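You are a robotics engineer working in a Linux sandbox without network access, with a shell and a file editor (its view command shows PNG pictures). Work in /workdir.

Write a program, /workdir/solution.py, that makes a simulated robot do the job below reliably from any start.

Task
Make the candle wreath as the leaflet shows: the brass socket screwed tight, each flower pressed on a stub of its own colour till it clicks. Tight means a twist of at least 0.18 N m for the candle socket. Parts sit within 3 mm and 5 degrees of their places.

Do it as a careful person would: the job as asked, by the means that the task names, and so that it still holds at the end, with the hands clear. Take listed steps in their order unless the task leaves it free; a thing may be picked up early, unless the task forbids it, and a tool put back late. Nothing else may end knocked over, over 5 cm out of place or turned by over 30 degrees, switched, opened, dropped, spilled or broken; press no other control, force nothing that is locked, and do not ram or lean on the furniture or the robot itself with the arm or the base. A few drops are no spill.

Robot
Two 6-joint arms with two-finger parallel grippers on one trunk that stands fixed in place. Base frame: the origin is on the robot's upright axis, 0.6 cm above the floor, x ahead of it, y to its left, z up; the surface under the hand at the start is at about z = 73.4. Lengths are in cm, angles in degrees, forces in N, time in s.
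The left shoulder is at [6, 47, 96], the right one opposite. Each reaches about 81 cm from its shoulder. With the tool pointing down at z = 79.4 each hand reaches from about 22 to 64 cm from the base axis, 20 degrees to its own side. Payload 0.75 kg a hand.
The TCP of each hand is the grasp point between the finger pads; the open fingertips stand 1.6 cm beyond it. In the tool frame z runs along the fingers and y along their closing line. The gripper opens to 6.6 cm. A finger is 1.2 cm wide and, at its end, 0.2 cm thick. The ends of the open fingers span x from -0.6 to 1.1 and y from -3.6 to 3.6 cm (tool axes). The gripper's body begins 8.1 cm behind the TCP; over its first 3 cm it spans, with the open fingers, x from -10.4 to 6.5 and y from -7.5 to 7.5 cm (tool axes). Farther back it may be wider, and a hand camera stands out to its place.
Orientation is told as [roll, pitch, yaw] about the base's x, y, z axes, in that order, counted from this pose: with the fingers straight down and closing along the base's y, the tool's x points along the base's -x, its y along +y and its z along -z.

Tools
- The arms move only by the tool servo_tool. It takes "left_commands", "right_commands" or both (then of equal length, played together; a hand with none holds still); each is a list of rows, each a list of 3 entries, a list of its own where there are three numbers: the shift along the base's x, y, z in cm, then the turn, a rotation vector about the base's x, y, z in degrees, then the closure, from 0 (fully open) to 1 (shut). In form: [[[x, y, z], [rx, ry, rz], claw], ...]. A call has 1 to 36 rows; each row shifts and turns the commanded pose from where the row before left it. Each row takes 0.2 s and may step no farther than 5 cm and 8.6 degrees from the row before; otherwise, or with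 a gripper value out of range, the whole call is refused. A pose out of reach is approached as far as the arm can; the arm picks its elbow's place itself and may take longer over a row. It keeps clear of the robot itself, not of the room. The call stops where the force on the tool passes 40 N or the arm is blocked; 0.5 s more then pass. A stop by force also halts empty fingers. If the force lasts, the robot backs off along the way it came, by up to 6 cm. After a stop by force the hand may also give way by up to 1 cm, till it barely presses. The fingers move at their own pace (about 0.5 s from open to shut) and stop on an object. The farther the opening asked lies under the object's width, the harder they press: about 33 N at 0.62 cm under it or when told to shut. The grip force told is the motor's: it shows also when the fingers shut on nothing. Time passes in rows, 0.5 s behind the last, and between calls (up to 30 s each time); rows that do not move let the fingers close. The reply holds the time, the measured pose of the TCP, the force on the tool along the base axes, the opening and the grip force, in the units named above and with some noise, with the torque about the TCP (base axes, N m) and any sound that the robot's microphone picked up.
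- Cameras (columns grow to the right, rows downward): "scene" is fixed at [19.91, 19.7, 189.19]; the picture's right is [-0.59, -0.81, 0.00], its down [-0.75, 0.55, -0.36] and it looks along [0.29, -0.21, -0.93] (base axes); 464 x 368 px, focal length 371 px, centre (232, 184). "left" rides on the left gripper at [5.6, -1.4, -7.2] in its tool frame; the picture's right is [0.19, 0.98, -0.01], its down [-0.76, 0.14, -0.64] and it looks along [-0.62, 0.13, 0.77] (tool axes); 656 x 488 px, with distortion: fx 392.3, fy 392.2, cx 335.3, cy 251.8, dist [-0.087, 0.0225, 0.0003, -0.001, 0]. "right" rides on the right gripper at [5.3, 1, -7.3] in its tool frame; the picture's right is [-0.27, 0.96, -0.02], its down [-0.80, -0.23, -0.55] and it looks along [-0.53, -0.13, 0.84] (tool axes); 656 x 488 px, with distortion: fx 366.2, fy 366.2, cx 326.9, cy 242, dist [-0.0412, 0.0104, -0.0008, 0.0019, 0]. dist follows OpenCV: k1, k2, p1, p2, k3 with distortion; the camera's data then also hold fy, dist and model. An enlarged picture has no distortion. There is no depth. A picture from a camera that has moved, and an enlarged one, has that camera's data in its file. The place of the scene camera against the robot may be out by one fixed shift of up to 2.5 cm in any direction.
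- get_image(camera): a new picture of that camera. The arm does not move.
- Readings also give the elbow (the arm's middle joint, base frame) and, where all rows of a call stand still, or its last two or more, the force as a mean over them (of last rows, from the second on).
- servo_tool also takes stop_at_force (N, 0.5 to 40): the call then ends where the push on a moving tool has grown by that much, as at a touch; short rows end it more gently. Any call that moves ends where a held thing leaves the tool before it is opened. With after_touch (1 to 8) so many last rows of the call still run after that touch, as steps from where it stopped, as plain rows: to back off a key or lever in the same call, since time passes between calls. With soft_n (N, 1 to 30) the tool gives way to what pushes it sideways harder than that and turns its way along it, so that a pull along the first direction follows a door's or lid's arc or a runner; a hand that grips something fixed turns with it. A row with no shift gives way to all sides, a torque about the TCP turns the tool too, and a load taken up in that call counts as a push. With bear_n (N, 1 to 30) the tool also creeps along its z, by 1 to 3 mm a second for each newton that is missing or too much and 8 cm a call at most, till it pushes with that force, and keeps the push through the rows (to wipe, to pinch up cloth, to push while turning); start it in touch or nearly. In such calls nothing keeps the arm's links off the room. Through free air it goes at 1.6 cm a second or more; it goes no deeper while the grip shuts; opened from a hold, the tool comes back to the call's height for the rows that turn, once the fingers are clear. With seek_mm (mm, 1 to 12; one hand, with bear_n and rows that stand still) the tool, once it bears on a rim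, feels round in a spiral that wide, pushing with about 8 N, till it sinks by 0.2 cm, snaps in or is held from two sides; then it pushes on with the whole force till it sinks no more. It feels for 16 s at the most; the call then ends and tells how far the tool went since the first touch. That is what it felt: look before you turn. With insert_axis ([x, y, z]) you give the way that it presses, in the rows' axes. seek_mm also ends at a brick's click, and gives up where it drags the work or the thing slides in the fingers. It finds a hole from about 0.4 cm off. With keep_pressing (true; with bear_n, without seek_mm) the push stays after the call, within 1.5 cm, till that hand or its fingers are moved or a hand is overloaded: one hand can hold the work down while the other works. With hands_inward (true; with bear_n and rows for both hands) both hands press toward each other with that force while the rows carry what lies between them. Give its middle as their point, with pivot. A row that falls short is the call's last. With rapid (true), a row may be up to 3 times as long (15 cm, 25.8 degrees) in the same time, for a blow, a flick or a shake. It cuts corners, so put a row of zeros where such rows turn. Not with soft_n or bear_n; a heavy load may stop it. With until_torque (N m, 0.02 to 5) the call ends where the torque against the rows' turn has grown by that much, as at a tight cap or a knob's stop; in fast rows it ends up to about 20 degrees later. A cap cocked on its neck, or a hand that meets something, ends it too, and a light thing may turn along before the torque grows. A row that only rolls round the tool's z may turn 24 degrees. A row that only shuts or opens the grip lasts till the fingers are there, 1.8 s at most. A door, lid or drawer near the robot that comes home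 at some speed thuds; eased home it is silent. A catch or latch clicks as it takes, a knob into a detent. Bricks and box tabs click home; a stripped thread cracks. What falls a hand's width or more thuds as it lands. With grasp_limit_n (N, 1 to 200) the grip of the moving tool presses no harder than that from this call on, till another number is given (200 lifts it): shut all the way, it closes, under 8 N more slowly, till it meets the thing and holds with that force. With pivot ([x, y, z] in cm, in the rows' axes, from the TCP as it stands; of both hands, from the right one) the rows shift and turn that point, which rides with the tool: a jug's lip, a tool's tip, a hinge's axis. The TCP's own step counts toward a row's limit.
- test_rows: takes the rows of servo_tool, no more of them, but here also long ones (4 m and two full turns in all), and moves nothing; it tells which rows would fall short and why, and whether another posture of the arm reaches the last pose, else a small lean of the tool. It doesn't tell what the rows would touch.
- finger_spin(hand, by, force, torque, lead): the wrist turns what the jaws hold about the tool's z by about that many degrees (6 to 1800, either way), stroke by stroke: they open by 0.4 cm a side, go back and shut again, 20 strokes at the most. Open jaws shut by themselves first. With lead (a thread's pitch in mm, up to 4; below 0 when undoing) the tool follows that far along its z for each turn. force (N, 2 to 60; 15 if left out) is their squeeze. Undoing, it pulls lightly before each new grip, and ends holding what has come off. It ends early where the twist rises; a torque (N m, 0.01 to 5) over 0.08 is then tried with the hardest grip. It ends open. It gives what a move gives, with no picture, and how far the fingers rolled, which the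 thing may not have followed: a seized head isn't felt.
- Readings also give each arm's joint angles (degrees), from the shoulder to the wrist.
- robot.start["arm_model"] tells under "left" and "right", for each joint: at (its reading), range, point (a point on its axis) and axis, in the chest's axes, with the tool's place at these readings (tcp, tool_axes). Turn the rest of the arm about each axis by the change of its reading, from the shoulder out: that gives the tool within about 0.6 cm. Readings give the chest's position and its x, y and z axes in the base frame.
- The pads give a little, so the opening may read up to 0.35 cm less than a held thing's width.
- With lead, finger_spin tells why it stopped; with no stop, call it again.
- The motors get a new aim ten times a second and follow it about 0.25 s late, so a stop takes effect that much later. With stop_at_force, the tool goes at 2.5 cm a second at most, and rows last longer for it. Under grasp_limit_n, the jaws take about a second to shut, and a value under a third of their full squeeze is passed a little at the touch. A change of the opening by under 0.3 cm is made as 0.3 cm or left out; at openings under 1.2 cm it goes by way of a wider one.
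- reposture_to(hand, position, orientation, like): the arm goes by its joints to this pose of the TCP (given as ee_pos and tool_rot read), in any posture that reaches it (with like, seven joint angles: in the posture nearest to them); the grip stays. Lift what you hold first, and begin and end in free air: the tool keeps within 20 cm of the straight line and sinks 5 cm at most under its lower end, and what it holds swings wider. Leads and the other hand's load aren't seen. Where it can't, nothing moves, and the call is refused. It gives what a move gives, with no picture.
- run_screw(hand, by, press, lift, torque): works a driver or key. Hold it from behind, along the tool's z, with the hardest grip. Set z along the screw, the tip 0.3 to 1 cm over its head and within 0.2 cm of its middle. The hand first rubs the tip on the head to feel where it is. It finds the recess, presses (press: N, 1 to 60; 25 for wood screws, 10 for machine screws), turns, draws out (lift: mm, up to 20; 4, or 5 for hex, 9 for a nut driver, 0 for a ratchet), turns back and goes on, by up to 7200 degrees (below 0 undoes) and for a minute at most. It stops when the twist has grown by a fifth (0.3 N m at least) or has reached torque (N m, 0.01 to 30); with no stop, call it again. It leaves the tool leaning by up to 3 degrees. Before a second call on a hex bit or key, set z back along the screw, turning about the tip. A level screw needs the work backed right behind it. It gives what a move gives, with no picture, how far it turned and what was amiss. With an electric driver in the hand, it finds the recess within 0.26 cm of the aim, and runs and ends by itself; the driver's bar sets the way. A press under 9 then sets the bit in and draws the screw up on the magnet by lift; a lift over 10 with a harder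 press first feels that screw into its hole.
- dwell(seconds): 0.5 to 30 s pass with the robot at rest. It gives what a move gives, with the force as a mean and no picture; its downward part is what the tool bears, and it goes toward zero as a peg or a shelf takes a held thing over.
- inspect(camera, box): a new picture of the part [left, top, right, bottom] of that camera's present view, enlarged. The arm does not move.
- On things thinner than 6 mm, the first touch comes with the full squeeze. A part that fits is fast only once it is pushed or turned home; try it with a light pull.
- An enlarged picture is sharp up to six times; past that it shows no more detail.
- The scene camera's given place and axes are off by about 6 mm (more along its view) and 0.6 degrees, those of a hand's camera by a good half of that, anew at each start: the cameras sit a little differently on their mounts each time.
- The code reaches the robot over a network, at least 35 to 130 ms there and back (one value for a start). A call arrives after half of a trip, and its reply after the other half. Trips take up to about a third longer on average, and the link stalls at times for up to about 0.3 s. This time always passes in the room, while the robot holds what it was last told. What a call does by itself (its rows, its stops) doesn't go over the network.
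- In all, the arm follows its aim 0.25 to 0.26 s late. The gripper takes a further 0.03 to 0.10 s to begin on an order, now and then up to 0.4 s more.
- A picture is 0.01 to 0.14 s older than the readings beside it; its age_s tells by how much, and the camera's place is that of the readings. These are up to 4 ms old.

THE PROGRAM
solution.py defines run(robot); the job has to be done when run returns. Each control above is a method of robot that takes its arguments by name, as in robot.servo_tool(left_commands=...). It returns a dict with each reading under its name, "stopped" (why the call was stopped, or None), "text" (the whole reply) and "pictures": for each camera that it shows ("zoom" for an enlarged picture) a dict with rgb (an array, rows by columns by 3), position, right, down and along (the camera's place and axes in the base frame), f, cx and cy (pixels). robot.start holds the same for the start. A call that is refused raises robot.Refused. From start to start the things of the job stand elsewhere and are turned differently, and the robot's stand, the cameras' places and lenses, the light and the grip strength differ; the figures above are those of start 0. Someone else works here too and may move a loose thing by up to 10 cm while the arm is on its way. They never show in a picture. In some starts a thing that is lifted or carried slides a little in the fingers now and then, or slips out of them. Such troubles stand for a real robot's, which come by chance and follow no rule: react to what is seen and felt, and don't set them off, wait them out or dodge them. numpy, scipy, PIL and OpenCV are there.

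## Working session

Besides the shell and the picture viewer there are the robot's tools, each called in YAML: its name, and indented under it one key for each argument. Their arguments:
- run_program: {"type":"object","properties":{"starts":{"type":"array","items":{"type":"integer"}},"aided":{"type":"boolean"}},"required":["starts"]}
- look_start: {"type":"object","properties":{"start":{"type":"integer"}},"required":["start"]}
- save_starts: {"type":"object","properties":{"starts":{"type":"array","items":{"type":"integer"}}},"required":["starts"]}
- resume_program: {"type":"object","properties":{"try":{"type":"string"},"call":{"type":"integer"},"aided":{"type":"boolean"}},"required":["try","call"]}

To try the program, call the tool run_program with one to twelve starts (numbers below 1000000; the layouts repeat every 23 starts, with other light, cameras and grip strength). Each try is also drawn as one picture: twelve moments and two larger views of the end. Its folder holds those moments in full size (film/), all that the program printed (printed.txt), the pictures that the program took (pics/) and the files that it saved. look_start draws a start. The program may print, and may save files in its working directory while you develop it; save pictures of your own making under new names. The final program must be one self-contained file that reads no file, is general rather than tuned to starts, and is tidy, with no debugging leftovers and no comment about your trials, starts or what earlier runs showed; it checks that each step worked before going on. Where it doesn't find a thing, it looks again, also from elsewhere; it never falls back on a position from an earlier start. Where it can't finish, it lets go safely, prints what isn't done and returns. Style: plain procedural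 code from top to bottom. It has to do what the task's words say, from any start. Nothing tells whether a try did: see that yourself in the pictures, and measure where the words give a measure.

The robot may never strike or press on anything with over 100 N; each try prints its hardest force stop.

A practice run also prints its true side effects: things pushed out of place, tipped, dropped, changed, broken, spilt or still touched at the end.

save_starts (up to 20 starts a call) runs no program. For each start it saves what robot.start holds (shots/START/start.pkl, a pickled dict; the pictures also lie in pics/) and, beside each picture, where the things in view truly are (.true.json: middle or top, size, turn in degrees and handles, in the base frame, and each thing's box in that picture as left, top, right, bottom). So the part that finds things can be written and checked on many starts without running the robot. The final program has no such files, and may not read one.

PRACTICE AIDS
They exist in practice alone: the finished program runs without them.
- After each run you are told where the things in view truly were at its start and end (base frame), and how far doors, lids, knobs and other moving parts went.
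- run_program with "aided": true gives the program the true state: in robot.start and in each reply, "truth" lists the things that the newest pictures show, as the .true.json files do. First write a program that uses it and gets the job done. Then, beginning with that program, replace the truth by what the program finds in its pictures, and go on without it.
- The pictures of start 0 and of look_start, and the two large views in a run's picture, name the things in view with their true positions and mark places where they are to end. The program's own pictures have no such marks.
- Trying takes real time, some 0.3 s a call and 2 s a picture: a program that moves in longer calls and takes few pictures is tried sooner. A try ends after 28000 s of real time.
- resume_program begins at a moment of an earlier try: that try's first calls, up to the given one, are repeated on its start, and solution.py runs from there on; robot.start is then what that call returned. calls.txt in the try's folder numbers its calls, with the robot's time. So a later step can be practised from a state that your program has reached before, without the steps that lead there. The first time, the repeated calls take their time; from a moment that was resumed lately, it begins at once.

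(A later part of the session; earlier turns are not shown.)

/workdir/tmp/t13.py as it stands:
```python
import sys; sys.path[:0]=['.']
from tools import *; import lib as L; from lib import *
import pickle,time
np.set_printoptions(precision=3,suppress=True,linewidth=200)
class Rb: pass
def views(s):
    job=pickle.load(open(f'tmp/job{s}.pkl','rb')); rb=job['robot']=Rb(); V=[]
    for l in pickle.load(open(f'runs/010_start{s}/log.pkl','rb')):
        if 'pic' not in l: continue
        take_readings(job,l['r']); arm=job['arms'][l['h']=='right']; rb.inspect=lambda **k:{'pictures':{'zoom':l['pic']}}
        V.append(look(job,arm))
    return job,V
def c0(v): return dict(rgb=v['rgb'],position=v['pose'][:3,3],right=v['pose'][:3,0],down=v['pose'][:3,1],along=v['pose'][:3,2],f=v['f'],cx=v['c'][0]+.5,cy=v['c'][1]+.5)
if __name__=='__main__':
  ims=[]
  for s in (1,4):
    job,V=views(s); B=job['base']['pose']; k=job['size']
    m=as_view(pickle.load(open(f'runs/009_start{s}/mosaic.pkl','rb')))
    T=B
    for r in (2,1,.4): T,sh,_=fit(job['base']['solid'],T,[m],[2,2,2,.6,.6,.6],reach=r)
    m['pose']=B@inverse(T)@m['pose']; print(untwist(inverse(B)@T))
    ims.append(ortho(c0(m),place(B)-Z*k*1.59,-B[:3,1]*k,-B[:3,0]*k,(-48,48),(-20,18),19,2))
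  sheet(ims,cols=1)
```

run_program:
  starts: [56,57,48,47,49,46,28,30]

```text
start 56: the program ran to its end; ended at 1414 s after 1037 calls; force stops 0; side effects: none; picture: runs/037_start56/film.png
truly, at the start (base frame, cm): leafy arc middle [69.0, 51.9, 75.7], turned -171.0 degrees; leafy arc middle [65.2, 28.8, 76.0], turned -70.0 degrees; leafy arc middle [65.5, -10.8, 76.0], turned 123.0 degrees; leafy arc middle [67.7, -33.9, 76.0], turned -127.0 degrees; brass drip ring middle [50.3, 42.8, 75.6], turned -161.0 degrees; battery candle middle [40.8, -11.7, 77.8], turned -93.0 degrees; clear chimney middle [35.4, -22.8, 76.3], turned 91.0 degrees; purple bow middle [38.8, 30.5, 76.2], turned 51.0 degrees; pink silk flower middle [49.2, -25.4, 76.5], turned 153.0 degrees; yellow silk flower middle [57.0, 23.5, 76.5], turned 10.0 degrees; pink silk flower middle [36.9, 43.6, 75.5], turned -119.0 degrees; yellow silk flower middle [51.9, -38.8, 75.5], turned 26.0 degrees; pink silk flower middle [39.4, 22.9, 75.5], turned 54.0 degrees; yellow silk flower middle [42.0, -27.6, 75.5], turned -108.0 degrees; pink silk flower middle [72.3, 40.8, 75.5], turned 151.0 degrees; yellow silk flower middle [57.6, -25.5, 76.5], turned 78.0 degrees
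truly, at the end (base frame, cm): leafy arc middle [59.3, 3.4, 77.6], turned -132.0 degrees; leafy arc middle [58.8, 13.1, 77.6], turned -42.0 degrees; leafy arc middle [49.6, 3.0, 77.6], turned 137.0 degrees; leafy arc middle [49.1, 12.6, 77.6], turned 48.0 degrees; brass drip ring middle [54.2, 7.9, 77.2], turned 166.0 degrees; battery candle middle [54.2, 8.0, 82.3], turned -61.0 degrees; clear chimney middle [54.3, 7.9, 81.8], turned 90.0 degrees; purple bow middle [43.4, 7.5, 79.0], turned -87.0 degrees; pink silk flower middle [47.2, 4.7, 80.3], turned 140.0 degrees; yellow silk flower middle [61.4, 5.4, 80.3], turned -42.0 degrees; pink silk flower middle [50.9, 15.0, 80.3], turned 81.0 degrees; yellow silk flower middle [51.6, 0.7, 80.3], turned 125.0 degrees; pink silk flower middle [57.5, 1.0, 80.3], turned -17.0 degrees; yellow silk flower middle [46.9, 10.6, 80.3], turned 179.0 degrees; pink silk flower middle [61.2, 11.3, 80.3], turned 126.0 degrees; yellow silk flower middle [56.8, 15.3, 80.3], turned 169.0 degrees
ri64 so153 ar75 ar40 ar58 ar110 pi32 pi55 pi32 pi33 ye36 ye67 ye33 ye31 bo50 ca50 ch53
2805s cpu 192 mem 342

start 57: the program ran to its end; ended at 1532 s after 1032 calls; force stops 0; side effects: none; picture: runs/037_start57/film.png
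truly, at the start (base frame, cm): leafy arc middle [74.5, 37.6, 75.7], turned 102.0 degrees; leafy arc middle [63.2, 23.8, 76.7], turned 42.0 degrees; leafy arc middle [69.1, -11.3, 76.7], turned 109.0 degrees; leafy arc middle [74.0, -31.7, 76.7], turned -124.0 degrees; brass drip ring middle [31.9, 38.4, 75.3], turned -138.0 degrees; battery candle middle [42.3, -10.3, 78.4], turned -165.0 degrees; clear chimney middle [49.0, -19.0, 80.6], turned -111.0 degrees; purple bow middle [56.2, 44.8, 76.3], turned 159.0 degrees; pink silk flower middle [51.7, 50.4, 76.2], turned 95.0 degrees; yellow silk flower middle [40.7, 1.4, 76.2], turned -56.0 degrees; pink silk flower middle [42.9, 44.3, 77.2], turned -124.0 degrees; yellow silk flower middle [51.1, -28.1, 77.2], turned -162.0 degrees; pink silk flower middle [61.3, -11.7, 77.2], turned -61.0 degrees; yellow silk flower middle [42.2, 32.3, 77.2], turned -8.0 degrees; pink silk flower middle [57.8, 53.2, 76.2], turned 180.0 degrees; yellow silk flower middle [58.5, -38.6, 76.2], turned 117.0 degrees
truly, at the end (base frame, cm): leafy arc middle [51.8, 2.3, 78.2], turned 143.0 degrees; leafy arc middle [59.7, 12.9, 78.2], turned -37.0 degrees; leafy arc middle [50.5, 11.6, 78.2], turned 53.0 degrees; leafy arc middle [61.0, 3.7, 78.2], turned -127.0 degrees; brass drip ring middle [55.7, 7.7, 77.8], turned 125.0 degrees; battery candle middle [55.8, 7.6, 82.8], turned -140.0 degrees; clear chimney middle [55.7, 7.8, 82.3], turned -178.0 degrees; purple bow middle [45.6, 6.1, 79.6], turned 97.0 degrees; pink silk flower middle [59.5, 1.2, 80.8], turned 116.0 degrees; yellow silk flower middle [57.6, 14.8, 80.8], turned -103.0 degrees; pink silk flower middle [52.0, 14.0, 80.8], turned -57.0 degrees; yellow silk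 flower middle [48.6, 9.5, 80.8], turned 147.0 degrees; pink silk flower middle [49.4, 3.8, 80.8], turned -77.0 degrees; yellow silk flower middle [63.0, 5.8, 80.8], turned -90.0 degrees; pink silk flower middle [62.2, 11.4, 80.8], turned 109.0 degrees; yellow silk flower middle [53.9, 0.4, 80.8], turned -161.0 degrees
ri74 so166 ar52 ar38 ar126 ar86 pi44 pi34 pi43 pi47 ye30 ye32 ye36 ye33 bo49 ca37 ch37
3102s cpu 202 mem 338

start 48: the program ran to its end; ended at 1451 s after 1014 calls; force stops 0; side effects: none; picture: runs/037_start48/film.png
truly, at the start (base frame, cm): leafy arc middle [38.8, 28.4, 76.0], turned 88.0 degrees; leafy arc middle [72.9, 17.8, 76.1], turned 45.0 degrees; leafy arc middle [58.1, -34.0, 76.6], turned 70.0 degrees; leafy arc middle [62.8, -51.3, 76.6], turned 132.0 degrees; brass drip ring middle [48.8, 14.8, 76.1], turned -172.0 degrees; battery candle middle [32.3, -25.9, 78.3], turned -147.0 degrees; clear chimney middle [35.9, -43.1, 80.6], turned 120.0 degrees; purple bow middle [51.8, 28.9, 76.1], turned 125.0 degrees; pink silk flower middle [39.0, -36.0, 77.1], turned -42.0 degrees; yellow silk flower middle [61.0, 8.7, 77.1], turned 73.0 degrees; pink silk flower middle [36.8, -1.1, 76.0], turned -76.0 degrees; yellow silk flower middle [35.2, -18.6, 76.0], turned -143.0 degrees; pink silk flower middle [63.2, 28.3, 77.1], turned 153.0 degrees; yellow silk flower middle [32.9, -55.1, 76.0], turned 155.0 degrees; pink silk flower middle [62.9, 20.3, 77.1], turned -128.0 degrees; yellow silk flower middle [45.0, -53.2, 77.1], turned 172.0 degrees
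truly, at the end (base frame, cm): leafy arc middle [45.5, -6.1, 78.1], turned 42.0 degrees; leafy arc middle [44.7, -15.9, 78.1], turned 131.0 degrees; leafy arc middle [54.6, -16.7, 78.1], turned -140.0 degrees; leafy arc middle [55.3, -6.8, 78.1], turned -50.0 degrees; brass drip ring middle [50.1, -11.4, 77.7], turned -102.0 degrees; battery candle middle [50.0, -11.4, 82.9], turned -151.0 degrees; clear chimney middle [50.1, -11.4, 82.4], turned 145.0 degrees; purple bow middle [39.1, -10.5, 79.6], turned 85.0 degrees; pink silk flower middle [52.5, -18.9, 80.9], turned 37.0 degrees; yellow silk flower middle [43.0, -7.9, 80.9], turned 53.0 degrees; pink silk flower middle [57.5, -9.0, 80.9], turned -140.0 degrees; yellow silk flower middle [46.5, -18.4, 80.9], turned -72.0 degrees; pink silk flower middle [47.6, -3.9, 80.9], turned 129.0 degrees; yellow silk flower middle [53.6, -4.4, 80.9], turned 117.0 degrees; pink silk flower middle [42.6, -13.9, 80.9], turned 37.0 degrees; yellow silk flower middle [57.0, -15.0, 80.9], turned 153.0 degrees
ri52 so163 ar64 ar37 ar61 ar101 pi35 pi31 pi48 pi78 ye35 ye50 ye34 ye32 bo52 ca40 ch37
2822s cpu 207 mem 349

start 47: the program ran to its end; ended at 1645 s after 1189 calls; force stops 0; side effects: none; picture: runs/037_start47/film.png
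truly, at the start (base frame, cm): leafy arc middle [77.5, 39.7, 76.8], turned 103.0 degrees; leafy arc middle [74.2, 22.3, 76.8], turned -48.0 degrees; leafy arc middle [69.0, -11.7, 76.8], turned -46.0 degrees; leafy arc middle [70.7, -34.2, 76.8], turned 9.0 degrees; brass drip ring middle [36.4, 25.5, 75.3], turned -32.0 degrees; battery candle middle [44.9, 0.9, 78.6], turned -93.0 degrees; clear chimney middle [47.2, -33.5, 80.9], turned 58.0 degrees; purple bow middle [60.1, 50.3, 76.4], turned -80.0 degrees; pink silk flower middle [51.8, 44.1, 77.3], turned 20.0 degrees; yellow silk flower middle [59.5, 26.9, 77.3], turned 175.0 degrees; pink silk flower middle [47.7, 22.4, 76.2], turned 173.0 degrees; yellow silk flower middle [48.2, -8.7, 77.3], turned -46.0 degrees; pink silk flower middle [52.9, -21.0, 77.3], turned 162.0 degrees; yellow silk flower middle [57.5, -38.7, 76.2], turned 171.0 degrees; pink silk flower middle [72.8, 52.2, 76.2], turned -10.0 degrees; yellow silk flower middle [44.9, -28.1, 77.3], turned 56.0 degrees
truly, at the end (base frame, cm): leafy arc middle [57.1, 14.5, 78.4], turned 42.0 degrees; leafy arc middle [66.9, 14.1, 78.4], turned -48.0 degrees; leafy arc middle [56.6, 4.6, 78.4], turned 131.0 degrees; leafy arc middle [66.4, 4.2, 78.4], turned -138.0 degrees; brass drip ring middle [61.8, 9.3, 78.0], turned -20.0 degrees; battery candle middle [61.8, 9.4, 83.2], turned -112.0 degrees; clear chimney middle [61.8, 9.2, 82.7], turned 85.0 degrees; purple bow middle [25.4, -11.8, 75.3], turned -160.0 degrees; pink silk flower middle [64.4, 2.0, 81.1], turned 46.0 degrees; yellow silk flower middle [65.1, 16.4, 81.1], turned 61.0 degrees; pink silk flower middle [59.1, 16.7, 81.1], turned -72.0 degrees; yellow silk flower middle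 [68.9, 6.0, 81.1], turned -49.0 degrees; pink silk flower middle [54.4, 6.7, 81.1], turned 112.0 degrees; yellow silk flower middle [58.4, 2.3, 81.1], turned -20.0 degrees; pink silk flower middle [69.2, 12.0, 81.1], turned -17.0 degrees; yellow silk flower middle [54.7, 12.7, 81.1], turned 76.0 degrees
Trying again: the bow is not where it was
Trying again: the right arm does not reach its goal
Trying again: the right arm does not reach its goal
FAILED 14 the bow could not be fitted
ri83 so123 ar38 ar59 ar147 ar84 pi32 pi36 pi33 pi33 ye31 ye48 ye60 ye55 ca36 ch59
3179s cpu 240 mem 364

start 49: the program ran to its end; ended at 1416 s after 1007 calls; force stops 0; side effects: none; picture: runs/037_start49/film.png
truly, at the start (base frame, cm): leafy arc middle [54.5, 46.4, 76.6], turned 52.0 degrees; leafy arc middle [49.4, 30.8, 76.6], turned -17.0 degrees; leafy arc middle [66.7, -16.3, 76.6], turned 102.0 degrees; leafy arc middle [65.7, -29.5, 76.6], turned 14.0 degrees; brass drip ring middle [34.8, 17.5, 75.1], turned 119.0 degrees; battery candle middle [46.5, -27.5, 79.5], turned -157.0 degrees; clear chimney middle [36.1, -30.4, 79.7], turned 150.0 degrees; purple bow middle [60.2, 25.9, 76.2], turned 72.0 degrees; pink silk flower middle [67.0, 44.1, 77.1], turned -91.0 degrees; yellow silk flower middle [39.1, -1.9, 76.0], turned 29.0 degrees; pink silk flower middle [45.7, -37.8, 77.1], turned -60.0 degrees; yellow silk flower middle [38.1, -13.6, 76.0], turned 176.0 degrees; pink silk flower middle [39.5, 41.3, 76.0], turned -56.0 degrees; yellow silk flower middle [47.0, 45.1, 77.1], turned 126.0 degrees; pink silk flower middle [77.3, 40.5, 76.0], turned 176.0 degrees; yellow silk flower middle [54.2, -24.6, 77.1], turned 64.0 degrees
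truly, at the end (base frame, cm): leafy arc middle [59.5, 0.2, 78.2], turned -136.0 degrees; leafy arc middle [59.7, 10.2, 78.2], turned -47.0 degrees; leafy arc middle [49.4, 0.4, 78.2], turned 134.0 degrees; leafy arc middle [49.6, 10.5, 78.2], turned 44.0 degrees; brass drip ring middle [54.6, 5.2, 77.8], turned 131.0 degrees; battery candle middle [54.6, 5.3, 83.1], turned 35.0 degrees; clear chimney middle [54.6, 5.3, 82.6], turned -31.0 degrees; purple bow middle [43.5, 5.5, 79.7], turned -91.0 degrees; pink silk flower middle [62.0, 8.2, 81.0], turned -125.0 degrees; yellow silk flower middle [61.9, 2.0, 81.0], turned 72.0 degrees; pink silk flower middle [47.1, 2.4, 81.0], turned -78.0 degrees; yellow silk flower middle [47.3, 8.5, 81.0], turned 143.0 degrees; pink silk flower middle [57.5, -2.2, 81.0], turned -175.0 degrees; yellow silk flower middle [57.8, 12.6, 81.0], turned 46.0 degrees; pink silk flower middle [51.7, 12.7, 81.0], turned 55.0 degrees; yellow silk flower middle [51.4, -2.1, 81.0], turned 55.0 degrees
ri50 so138 ar47 ar58 ar39 ar63 pi36 pi43 pi39 pi35 ye33 ye59 ye32 ye34 bo130 ca40 ch65
2784s cpu 207 mem 349

start 46: the program ran to its end; ended at 1341 s after 961 calls; force stops 0; side effects: none; picture: runs/037_start46/film.png
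truly, at the start (base frame, cm): leafy arc middle [68.5, 41.7, 75.2], turned 121.0 degrees; leafy arc middle [62.1, 20.5, 75.6], turned -134.0 degrees; leafy arc middle [67.9, -24.6, 75.6], turned -17.0 degrees; leafy arc middle [73.6, -40.1, 74.5], turned 86.0 degrees; brass drip ring middle [42.0, 24.7, 75.1], turned 8.0 degrees; battery candle middle [36.6, -6.1, 77.3], turned 55.0 degrees; clear chimney middle [48.9, -27.4, 79.5], turned 79.0 degrees; purple bow middle [47.0, 31.5, 76.8], turned -97.0 degrees; pink silk flower middle [37.4, 10.6, 75.0], turned -128.0 degrees; yellow silk flower middle [38.9, -34.2, 75.0], turned -61.0 degrees; pink silk flower middle [57.4, -39.6, 76.0], turned 176.0 degrees; yellow silk flower middle [39.1, -17.7, 75.0], turned 48.0 degrees; pink silk flower middle [48.3, -36.0, 76.0], turned -27.0 degrees; yellow silk flower middle [39.6, 40.6, 76.0], turned 147.0 degrees; pink silk flower middle [50.9, 46.3, 75.0], turned 167.0 degrees; yellow silk flower middle [56.4, 23.8, 76.0], turned -147.0 degrees
truly, at the end (base frame, cm): leafy arc middle [46.6, 7.4, 77.1], turned 53.0 degrees; leafy arc middle [57.2, -1.1, 77.1], turned -128.0 degrees; leafy arc middle [56.1, 8.5, 77.1], turned -38.0 degrees; leafy arc middle [47.7, -2.2, 77.1], turned 142.0 degrees; brass drip ring middle [52.0, 3.1, 76.7], turned 2.0 degrees; battery candle middle [51.9, 3.2, 81.8], turned 76.0 degrees; clear chimney middle [52.0, 3.1, 81.3], turned 159.0 degrees; purple bow middle [41.4, 1.9, 78.5], turned -84.0 degrees; pink silk flower middle [48.2, 9.8, 79.8], turned 168.0 degrees; yellow silk flower middle [44.5, 5.2, 79.8], turned 67.0 degrees; pink silk flower middle [55.7, -3.6, 79.8], turned -180.0 degrees; yellow silk flower middle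 [49.8, -4.2, 79.8], turned -4.0 degrees; pink silk flower middle [45.2, -0.6, 79.8], turned -50.0 degrees; yellow silk flower middle [54.0, 10.5, 79.8], turned 58.0 degrees; pink silk flower middle [58.6, 6.9, 79.8], turned 63.0 degrees; yellow silk flower middle [59.3, 1.0, 79.8], turned 170.0 degrees
ri69 so138 ar57 ar39 ar66 ar61 pi34 pi47 pi31 pi36 ye46 ye33 ye57 ye34 bo67 ca36 ch39
2624s cpu 180 mem 331

start 28: the program ran to its end; ended at 1501 s after 1035 calls; force stops 0; side effects: none; picture: runs/037_start28/film.png
truly, at the start (base frame, cm): leafy arc middle [64.3, 41.0, 76.9], turned -122.0 degrees; leafy arc middle [64.0, 22.5, 76.9], turned -65.0 degrees; leafy arc middle [63.3, -11.2, 76.9], turned -104.0 degrees; leafy arc middle [71.0, -37.8, 75.9], turned -160.0 degrees; brass drip ring middle [41.5, 25.0, 76.5], turned 63.0 degrees; battery candle middle [39.5, 4.7, 78.6], turned 155.0 degrees; clear chimney middle [41.3, -26.7, 80.8], turned 138.0 degrees; purple bow middle [73.8, 36.8, 77.1], turned 145.0 degrees; pink silk flower middle [50.7, 33.6, 77.4], turned -164.0 degrees; yellow silk flower middle [59.3, 30.7, 77.4], turned -23.0 degrees; pink silk flower middle [48.9, 50.6, 76.4], turned -153.0 degrees; yellow silk flower middle [42.1, -37.3, 76.4], turned 4.0 degrees; pink silk flower middle [59.7, 53.0, 76.4], turned 4.0 degrees; yellow silk flower middle [57.6, -38.9, 76.4], turned 26.0 degrees; pink silk flower middle [48.5, -35.4, 77.4], turned -14.0 degrees; yellow silk flower middle [41.9, -11.2, 77.4], turned -156.0 degrees
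truly, at the end (base frame, cm): leafy arc middle [58.4, 2.3, 78.4], turned -134.0 degrees; leafy arc middle [58.3, 11.8, 78.4], turned -44.0 degrees; leafy arc middle [48.9, 2.2, 78.4], turned 136.0 degrees; leafy arc middle [48.7, 11.7, 78.4], turned 46.0 degrees; brass drip ring middle [53.7, 6.9, 78.0], turned 51.0 degrees; battery candle middle [53.6, 6.9, 83.1], turned -124.0 degrees; clear chimney middle [53.8, 7.0, 82.5], turned 33.0 degrees; purple bow middle [43.2, 6.8, 79.8], turned -89.0 degrees; pink silk flower middle [56.6, 0.0, 81.1], turned 121.0 degrees; yellow silk flower middle [60.6, 4.2, 81.1], turned -14.0 degrees; pink silk flower middle [50.7, 13.9, 81.1], turned -104.0 degrees; yellow silk flower middle [46.6, 9.7, 81.1], turned -53.0 degrees; pink silk flower middle [60.6, 9.9, 81.1], turned -3.0 degrees; yellow silk flower middle [50.8, -0.1, 81.1], turned 35.0 degrees; pink silk flower middle [19.2, 10.2, 76.3], turned -56.0 degrees; yellow silk flower middle [56.4, 14.0, 81.1], turned -102.0 degrees
Trying again: the pink flower has slipped out of the fingers
Trying again: the pink flower is not where it was
Trying again: the pink flower is not where it was
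FAILED 9 the pink flower could not be fitted
Trying again: the base is not where it was
ri82 so145 ar37 ar39 ar82 ar61 pi33 pi33 pi46 ye32 ye35 ye31 ye34 bo69 ca61 ch65
2818s cpu 201 mem 372

start 30: the program ran to its end; ended at 1534 s after 1112 calls; force stops 0; side effects: none; picture: runs/037_start30/film.png
truly, at the start (base frame, cm): leafy arc middle [59.4, 27.1, 75.9], turned 85.0 degrees; leafy arc middle [60.4, 12.2, 75.9], turned 81.0 degrees; leafy arc middle [66.4, -23.3, 75.9], turned -52.0 degrees; leafy arc middle [76.5, -39.3, 74.8], turned -61.0 degrees; brass drip ring middle [45.5, 16.3, 75.4], turned -64.0 degrees; battery candle middle [38.6, -8.0, 77.5], turned 128.0 degrees; clear chimney middle [49.3, -41.0, 79.7], turned 124.0 degrees; purple bow middle [68.5, 32.9, 76.0], turned 1.0 degrees; pink silk flower middle [67.9, 24.6, 75.3], turned -72.0 degrees; yellow silk flower middle [53.0, -47.3, 76.3], turned -153.0 degrees; pink silk flower middle [39.7, 40.4, 75.3], turned 128.0 degrees; yellow silk flower middle [39.0, -21.5, 75.3], turned 118.0 degrees; pink silk flower middle [45.1, -47.6, 76.3], turned -168.0 degrees; yellow silk flower middle [39.0, -43.2, 75.3], turned -73.0 degrees; pink silk flower middle [51.0, 38.1, 75.3], turned -21.0 degrees; yellow silk flower middle [49.4, 7.8, 76.3], turned -63.0 degrees
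truly, at the end (base frame, cm): leafy arc middle [57.4, -12.9, 77.3], turned -128.0 degrees; leafy arc middle [46.9, -4.6, 77.3], turned 54.0 degrees; leafy arc middle [56.2, -3.5, 77.3], turned -38.0 degrees; leafy arc middle [48.1, -14.0, 77.3], turned 142.0 degrees; brass drip ring middle [52.2, -8.8, 76.9], turned 33.0 degrees; battery candle middle [52.2, -8.7, 81.9], turned -165.0 degrees; clear chimney middle [52.2, -8.8, 81.4], turned 178.0 degrees; purple bow middle [41.9, -10.0, 78.7], turned -83.0 degrees; pink silk flower middle [48.5, -2.3, 79.9], turned -110.0 degrees; yellow silk flower middle [59.4, -10.8, 79.9], turned 169.0 degrees; pink silk flower middle [45.7, -12.4, 79.9], turned -109.0 degrees; yellow silk flower middle [50.2, -16.0, 79.9], turned 57.0 degrees; pink silk flower middle [58.7, -5.1, 79.9], turned 152.0 degrees; yellow silk flower middle [54.2, -1.6, 79.9], turned -110.0 degrees; pink silk flower middle [55.9, -15.2, 79.9], turned -103.0 degrees; yellow silk flower middle [45.0, -6.8, 79.9], turned -103.0 degrees
ri82 so136 ar39 ar99 ar79 ar100 pi60 pi64 pi46 pi32 ye31 ye32 ye30 ye32 bo85 ca62 ch37
2929s cpu 196 mem 332
```

```bash
cd /workdir; cat tv.sh; ./tv.sh 037_start47 14 all | cut -c1-200 | head -90
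```

```text
#!/bin/bash
# tv.sh RUN STEP [all]: trace of one step
awk -v a="CHECKPOINT s$2 " -v b="CHECKPOINT s$(($2+1)) " 'index($0,b)==1{f=0} index($0,a)==1{f=1} f' /workdir/runs/$1/trace.txt | grep -v "stops so far" | if [ -z "$3" ]; then grep -v "^      move"; else cat; fi | tr -s ' ' | sed 's/\[ /[/g; s/ \]/]/g; s/\([[ -]\)0\.\([0-9]\)/\1.\2/g; s/array(//g; s/[),]//g; s/ w \[\]//'
CHECKPOINT s14 925 t 1302.5
STEP bow
 #925 grasp base left wide 5.1
 fit[206] base [-.04 .03 .1 .15 .37 0.] [.89] at [0. -0. 0.] tilt .4
 move z83.24 [.07 -.08 .22] [-.2 -.4 -.1] [-2.2 1.5 2.]
 fit[207] base [.01 -.01 .03 .01 .15 .05] [.89 .82] at [0. 0. 0.] tilt .5
 move z80.85 [-.11 .26 -.13] [.3 .2 .3] [-5.9 4. 2.4]
 move z79.98 [-.06 .15 -.03] [.1 .2 .1] [-5. 3.1 1.5]
 move z79.40 [0. -.02 -.04] [.1 .2 .1] [-5.3 4.6 2.1]
 jaws 3.14 tw before .0
 q [-41. 36. 92. 11. 41. -38.] lean 14 w 3.14 True
 move z79.23 [.23 .55 .03] [.1 .6 1.2] [-12.2 11.1 5.7]
 move z79.23 [.4 .33 .03] [-.4 -0. 1.1] [-2.5 3.8 6.7]
 move z79.23 [.4 .34 .03] [-.3 -0. 1.1] [-2.8 4.1 5.8]
 #937 open_hand left
 jaws 5.15 tw before .32
 base #941 [.73 .74] [-.07 .11 1.59] [[.05 .03 -.08]]
 #941 grasp bow left wide 6.6
 fit[208] bow [0. -.09 .26 .26 -1.03 -.52] [.7] at [-1.38 41.23 -.68] tilt 91.1
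 move z81.84 [.11 -.39 .03] [0. -.2 -.5] [-9.2 -.6 2.]
 fit[209] bow [0. 0. 0. .12 .1 .03] [.69 .69] at [-1.38 41.24 -.69] tilt 91.0
 move z79.34 [.1 -.06 .16] [-0. -.3 -.3] [1.1 -.5 2.4]
 move z78.44 [-.09 .01 -.27] [.1 .3 0.] [-5.3 -.7 1.]
 move z77.84 [.03 -.03 .06] [-.1 -.1 .2] [.8 0. 2.]
 jaws 5.74 tw before .01
 q [3. 48. 69. -0. 62. -6.] lean 1 w 5.74 True
 move z80.89 [-.02 -0. -.26] [-.1 .1 -.2] [2.7 .1 -4.2]
 fit[210] bow [-.04 .01 .01 .12 .66 -.18] [.66] at [-1.35 41.23 2.] tilt 90.2 w [5.74]
 fit[211] bow [-0. -0. -0. -.05 .01 -.03] [.66] at [-1.35 41.23 2.] tilt 90.2 w [5.74]
 #951 put_down left
 #951 bring_over left
 q [-64. 54. 52. -0. 73. 11.] lean 0 w 5.74 None
 fit[211] bow [-.01 0. .02 -.12 .03 .01] [.68] at [-29.11 -18.17 1.13] tilt 89.7 w [5.74]
 fit[212] bow [-0. -0. 0. -.01 -0. -0.] [.68] at [-29.11 -18.17 1.13] tilt 89.7 w [5.74]
 move z77.91 [.21 -.01 .32] [-.1 -0. .2] [.5 -1.5 2.1]
 move z77.31 [.13 -.03 .11] [-.1 0. .2] [.1 -.4 2.8]
 move z76.96 [-.04 .04 -.12] [0. .1 .1] [-.5 2.1 2.6]
 move* z76.71 [-.02 -.01 .04] [-.1 -.1 -.1] [-5.1 11.1 4.1]
 #957 open_hand left
 jaws 6.6 tw before .01
 #976 survey bow
 #976 grasp bow right wide 6.6
 fit[212] bow [.11 .15 .08 -.23 -.2 .6] [.74] at [-28.78 -17.87 -1.85] tilt 90.3
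 move z79.85 [.13 .01 -.11] [-.4 -.1 .1] [-3.7 -6.2 1.6]
 fit[213] bow [-0. 0. -0. -.16 -.18 .06] [.74 -.02] at [-28.77 -17.87 -1.84] tilt 90.5
Trying again: the bow is not where it was
 #980 open_hand right
 jaws 6.6 tw before -.05
 #999 survey
 #999 draw_nearer bow
 fit[214] bow [.06 -.01 .1 .4 .22 .73] [.72] at [-33.62 -22.11 -1.87] tilt 89.5
 move z78.81 [.06 -0. -.22] [-.3 .1 -.2] [-1.9 -3.8 2.4]
 move z78.11 [-.03 -.14 -.12] [-.5 .6 0.] [-2.1 -3.7 2.7]
 #1004 right hand out of reach approached as far as the arm can: row 7 (row 7: the arm would meet the robot's body; short by 1.0 cm and 2.0 degrees
 #1021 survey bow
 #1021 draw_nearer bow
 fit[215] bow [.07 .02 .1 .45 .24 .67] [.69] at [-34.26 -23.42 -1.87] tilt 89.5
 move z78.81 [.19 -.14 -.14] [-.8 .4 -.2] [-2.2 -3.7 2.1]
 move z78.11 [.01 .11 .1] [0. -.3 .2] [.6 1.8 2.3]
 #1026 right hand out of reach approached as far as the arm can: row 2 (row 2: the arm would meet the robot's body; short by 1.0 cm and 2.0 degrees
 #1043 survey bow
 #1043 draw_nearer bow
 fit[216] bow [-.04 -.06 -.06 .12 .03 1.11] [.67] at [-34.41 -24.62 -2.01] tilt 89.9
 move z78.66 [-.21 .48 -.45] [.1 1.4 1.2] [-3.1 -4.2 1.4]
Trying again: the right arm does not reach its goal
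 #1047 open_hand right
 jaws 1.49 tw before -.05
 #1066 survey
 #1066 draw_nearer bow
 fit[217] bow [.01 .02 -0. .21 .05 .15] [.68] at [-34.39 -24.6 -2.02] tilt 89.7
 move z78.66 [-.1 .6 -.42] [.4 1.3 1.] [-1.2 -4.2 1.8]
Trying again: the right arm does not reach its goal
FAILED 14 the bow could not be fitted
 #1070 open_hand right
 jaws 1.49 tw before .06
 #1089 survey
```

```bash
cd /workdir && ./tv.sh 037_start28 9 all | cut -c1-200 | head -70
```

```text
CHECKPOINT s9 618 t 926.9
STEP pink flower
 #618 grasp pink flower right wide 5.6
 fit[139] pink flower [.05 .01 .22 -.06 -.15 0.] [.57] at [.63 -46.59 -1.23] tilt .2
 move z83.07 [-.15 .04 .02] [0. .1 .1] [.6 1. 3.3]
 fit[140] pink flower [-.01 -.02 .05 .21 .14 0.] [.58 .6] at [.62 -46.61 -1.18] tilt .2
 move z80.81 [-.19 -.01 -.08] [-.1 .5 -.1] [-5.2 0. 2.6]
 move z79.98 [-.02 .03 -.04] [.2 -0. -.3] [-4.8 -1. 1.7]
 move z79.42 [.07 .02 .05] [-.1 -.1 .1] [-4.2 -.3 3.4]
 jaws 2.67 tw before .04
 q [6. 29. 106. 33. 42. -95.] lean 23 w 2.67 True
 move z82.49 [.02 -0. .11] [-.2 -.4 .6] [.9 .2 -5.1]
 fit[141] pink flower [-.4 -0. .24 -.1 -.87 .05] [.6] at [.94 -46.17 1.86] tilt 1.0 w [2.67]
 fit[142] pink flower [-0. -0. .01 .01 -.04 -0.] [.6] at [.94 -46.16 1.86] tilt 1.0 w [2.67]
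 #629 bring_over right
 #630 stopped in row 13 (right hand: the held thing left the tool; the commanded pose is now the measured one
Trying again: the pink flower has slipped out of the fingers
 #630 open_hand right
 jaws 1.5 tw before -.01
 #646 survey
 #652 grasp pink flower left wide 5.6
 fit[142] pink flower [-.08 .22 -.02 -.05 .09 0.] [.28] at [-28.54 -1.58 -2.46] tilt .1
 move z81.58 [.16 -.3 -.02] [-.5 -.9 .1] [1.8 -.3 1.6]
 fit[143] pink flower [-.16 -.26 .02 .04 -.03 -0.] [.2 .19] at [-28.7 -1.83 -2.44] tilt .1
Trying again: the pink flower is not where it was
 #670 survey
 #676 grasp pink flower left wide 5.6
 fit[144] pink flower [.09 -.06 .1 -.05 .01 0.] [.3] at [-27.57 -2.21 -2.33] tilt .0
 q [-53. 47. 76. -27. 93. 147.] lean 43 w 5.66 False
 #679 grasp pink flower right wide 5.6
 fit[145] pink flower [-.54 -.12 .11 .05 .23 -0.] [.34] at [-28.12 -2.34 -2.22] tilt .2
 move z81.47 [-.12 .21 -.19] [-.1 -.2 .4] [-1.8 -3.4 1.]
 fit[146] pink flower [-.13 .08 -.04 .02 -.28 -0.] [.33 .22] at [-28.24 -2.26 -2.26] tilt .1
Trying again: the pink flower is not where it was
FAILED 9 the pink flower could not be fitted
 #684 open_hand right
 jaws 6.6 tw before -.08
 #700 survey
```

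```bash
cd /workdir && cat show.py pic.py; python3 show.py 037_start28 142,143,144,145,146 3; cp tmp/a.png tmp/b.png; python3 show.py 037_start47 212,213,214,216 2
```

```text
import sys; sys.path[:0]=['.','tmp']
from t13 import *
def logof(run):
    k,LOG=pickle.load(open(f'runs/{run}/log.pkl','rb'))
    for l in LOG: l[1]['rgb']=cv2.imdecode(l[1]['rgb'],1)
    return k,LOG
if __name__=='__main__':
    k,LOG=logof(sys.argv[1]); K=kit(k); K['base']={'solid':scaled(base_solid(),k)}
    idx=eval('np.r_[%s]'%sys.argv[2]) if len(sys.argv)>2 else range(len(LOG)); ims=[]
    cols=int(sys.argv[3]) if len(sys.argv)>3 else 5
    for i in idx:
        lab,v,th=LOG[i]; im=draw(L,v,[(K[a]['solid'],b,(0,255,255) if a!='base' else (255,0,0)) for a,b in th],flip=True)
        cv2.putText(im,'%d %s'%(i,lab),(20,30),0,1,(255,255,255),2); ims.append(im)
    sheet(ims,cols=cols,w=min(656,1650//cols),label=False)
# pic.py RUN cols call... : pictures by call number
import sys,glob,os
from tools import *
run=sys.argv[1]
calls=[int(l.split()[0]) for l in open(f'runs/{run}/calls.txt') if 'inspect' in l]
fs=sorted(glob.glob(f'runs/{run}/pics/*zoom.png'),key=lambda f:int(os.path.basename(f).split('_')[0]))
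if len(calls)!=len(fs): print('calls',len(calls),'files',len(fs))
m=dict(zip(calls[::-1],fs[::-1])); want=[c for c in eval('np.r_[%s]'%','.join(sys.argv[3:])) if c in m]; ims=[]
for c in want:
    im=np.array(Image.open(m[c]).convert('RGB')); im=np.ascontiguousarray(im[::-1,::-1]) if im.shape[1]>600 else im; cv2.putText(im,str(c),(20,40),0,1.2,(255,255,255),2); ims.append(im)
cols=int(sys.argv[2]); sheet(ims,cols=cols,w=min(656,1560//cols),label=False)
```

View /workdir/tmp/b.png

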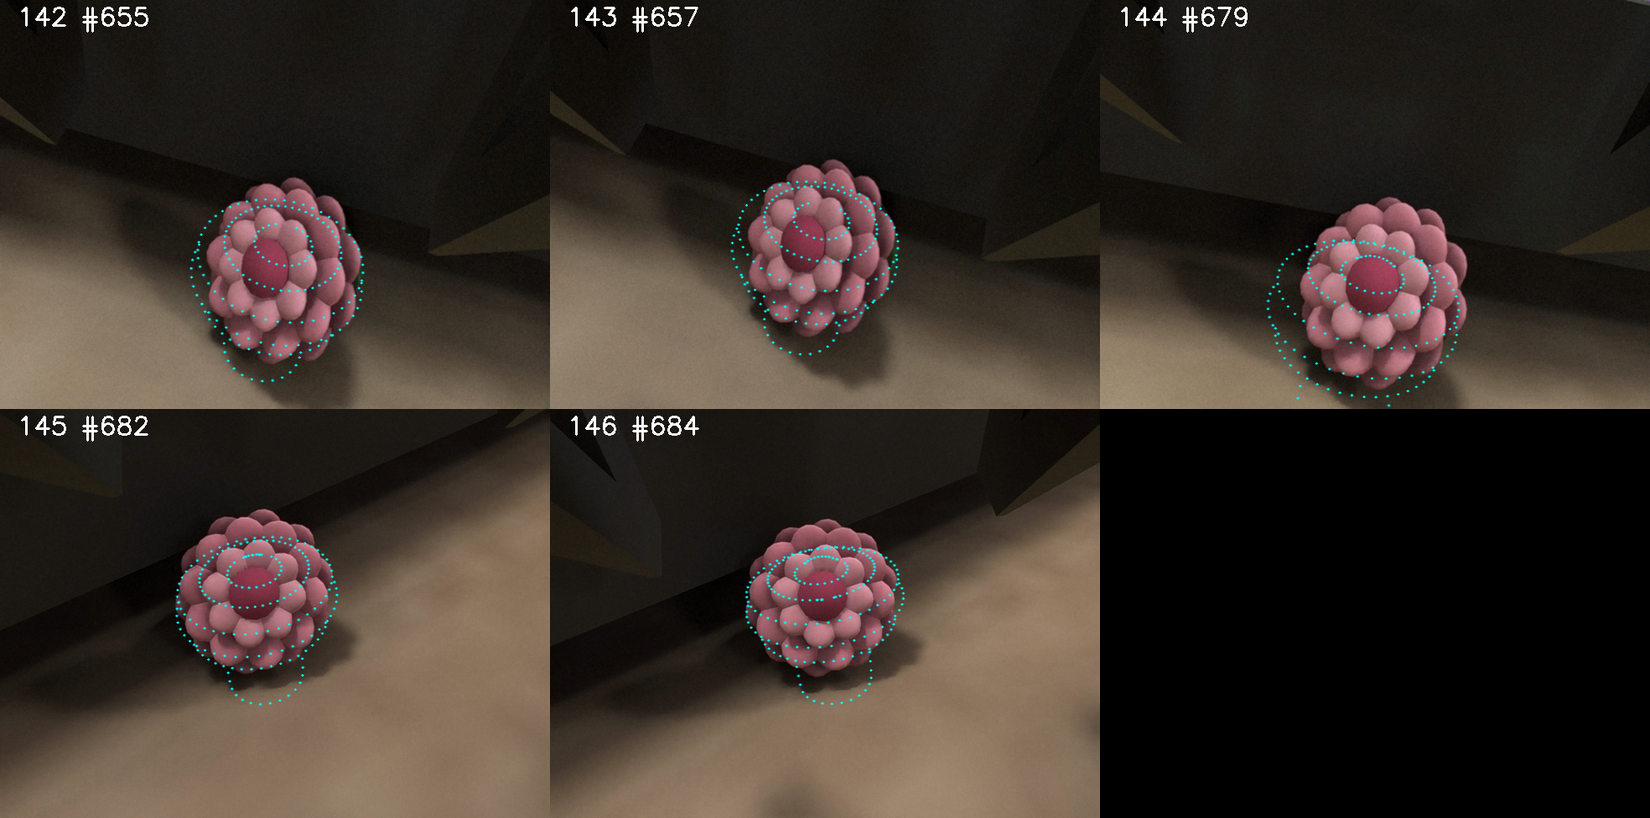

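View /workdir/tmp/a.png

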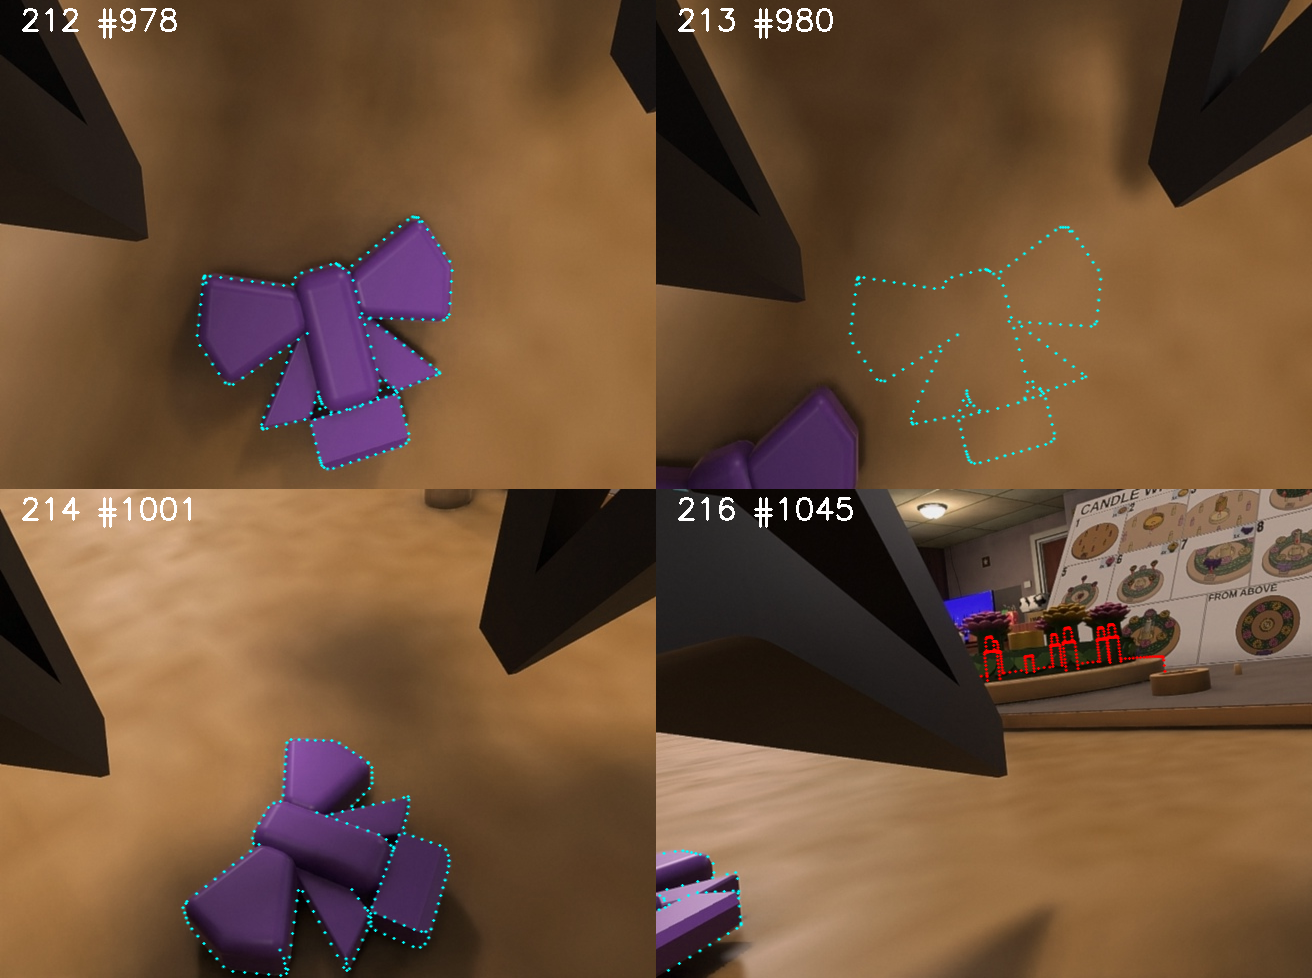

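```bash
cd /workdir && grep -H -B3 "slipped out" runs/02[5-7]*/trace.txt runs/037*/trace.txt | grep -v "^--" | grep -v "fit\[" | cut -c6-150; grep -H "Trying again" runs/02[5-7]*/trace.txt runs/037*/trace.txt | cut -c6-120 | uniq -c; grep -n "AREA_X *,\|AREA_X =\|SHOWN *=\|SHOWN," src/*.py | head
```

```text
025_start1/trace.txt-      jaws 3.47
025_start1/trace.txt-    q [ 19.  63.  42.  21.  61. 123.] lean 23 w 3.47 True
025_start1/trace.txt-      #475 stopped in row 6 (right hand): the held thing left the tool; the commanded pose is now the measured one
025_start1/trace.txt:Trying again: the arc has slipped out of the fingers
026_start0/trace.txt-      push 11 z80.90 [0.08 0.12 0.02] [0.4 2.2 0.7] [ 0.9 -0.2 -1. ] q5 -60 tw 0.06
026_start0/trace.txt-      push 11 z80.92 [0.33 0.19 0.02] [2.4 1.9 1.3] [ 4.1 -3.6  0.4] q5 29 tw 0.05
026_start0/trace.txt-      #198 stopped in row 12 (left hand): the held thing left the tool; the commanded pose is now the measured one
026_start0/trace.txt:Trying again: the socket has slipped out of the fingers
026_start0/trace.txt-  #938 bring_over left
026_start0/trace.txt-      #939 stopped in row 9 (left hand): the held thing left the tool; the commanded pose is now the measured one
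026_start0/trace.txt:Trying again: the bow has slipped out of the fingers
026_start11/trace.txt-  #336 bring_over right
026_start11/trace.txt-      #337 stopped in row 4 (right hand): the held thing left the tool; the commanded pose is now the measured one
026_start11/trace.txt:Trying again: the arc has slipped out of the fingers
026_start9/trace.txt-  #85 bring_over right
026_start9/trace.txt-      #86 stopped in row 5 (right hand): the held thing left the tool; the commanded pose is now the measured one
026_start9/trace.txt:Trying again: the ring has slipped out of the fingers
026_start9/trace.txt-      jaws 3.5 tw before 0.1
026_start9/trace.txt-    q [-26.  65.  46. -33.  42.  56.] lean 37 w 3.50 True
026_start9/trace.txt-      #425 stopped in row 6 (left hand): the held thing left the tool; the commanded pose is now the measured one
026_start9/trace.txt:Trying again: the arc has slipped out of the fingers
027_start29/trace.txt-      jaws 3.42 tw before -0.02
027_start29/trace.txt-    q [-17.  63.  42. -20.  63.  62.] lean 22 w 3.42 True
027_start29/trace.txt-      #296 stopped in row 6 (left hand): the held thing left the tool; the commanded pose is now the measured one
027_start29/trace.txt:Trying again: the arc has slipped out of the fingers
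037_start28/trace.txt-  #629 bring_over right
037_start28/trace.txt-      #630 stopped in row 13 (right hand): the held thing left the tool; the commanded pose is now the measured one
037_start28/trace.txt:Trying again: the pink flower has slipped out of the fingers
      1 025_start1/trace.txt:Trying again: the arc has slipped out of the fingers
      6 025_start1/trace.txt:Trying again: the fingers do not get round the base
      1 025_start10/trace.txt:Trying again: the arc is not where it was
      1 026_start0/trace.txt:Trying again: the socket has slipped out of the fingers
      1 026_start0/trace.txt:Trying again: the socket has shifted
      1 026_start0/trace.txt:Trying again: the bow has slipped out of the fingers
      1 026_start0/trace.txt:Trying again: the bow does not go in
      1 026_start11/trace.txt:Trying again: the arc has slipped out of the fingers
      3 026_start2/trace.txt:Trying again: the left arm does not reach its goal
      1 026_start2/trace.txt:Trying again: the bow is not where it was
      1 026_start24/trace.txt:Trying again: the fingers have missed the base
      1 026_start24/trace.txt:Trying again: the arc is not where it was
      2 026_start24/trace.txt:Trying again: the pink flower is not where it was
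      1 026_start3/trace.txt:Trying again: the base is not where it was
      1 026_start3/trace.txt:Trying again: the left arm does not reach its goal
      1 026_start8/trace.txt:Trying again: the socket sits askew
      1 026_start8/trace.txt:Trying again: the arc is not where it was
      1 026_start9/trace.txt:Trying again: the ring has slipped out of the fingers
      1 026_start9/trace.txt:Trying again: the arc is not where it was
      1 026_start9/trace.txt:Trying again: the arc has slipped out of the fingers
      1 026_start9/trace.txt:Trying again: the pink flower is not where it was
      1 027_start23/trace.txt:Trying again: the arc is not where it was
      1 027_start23/trace.txt:Trying again: the pink flower is not where it was
      1 027_start23/trace.txt:Trying again: the yellow flower is not where it was
      1 027_start25/trace.txt:Trying again: the pink flower is not where it was
      2 027_start25/trace.txt:Trying again: the yellow flower is not where it was
      2 027_start26/trace.txt:Trying again: the pink flower is not where it was
      1 027_start26/trace.txt:Trying again: the bow does not go in
      1 027_start29/trace.txt:Trying again: the arc has slipped out of the fingers
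      1 027_start29/trace.txt:Trying again: the candle cannot be brought into a fit grip
      3 027_start33/trace.txt:Trying again: the arc is not where it was
      6 027_start34/trace.txt:Trying again: the right arm is held up
      1 037_start28/trace.txt:Trying again: the pink flower has slipped out of the fingers
      2 037_start28/trace.txt:Trying again: the pink flower is not where it was
      1 037_start28/trace.txt:Trying again: the base is not where it was
      1 037_start47/trace.txt:Trying again: the bow is not where it was
      2 037_start47/trace.txt:Trying again: the right arm does not reach its goal
src/30_vision.py:5:SHOWN = 0.25
src/50_calibration.py:3:AREA_X, AREA_Y, ROUGH_HEIGHT = (20, 90), (-68, 68), 76.3
src/62_finding.py:101:    spots = grid(np.arange(*AREA_X, 0.35), np.arange(*AREA_Y, 0.35))
```

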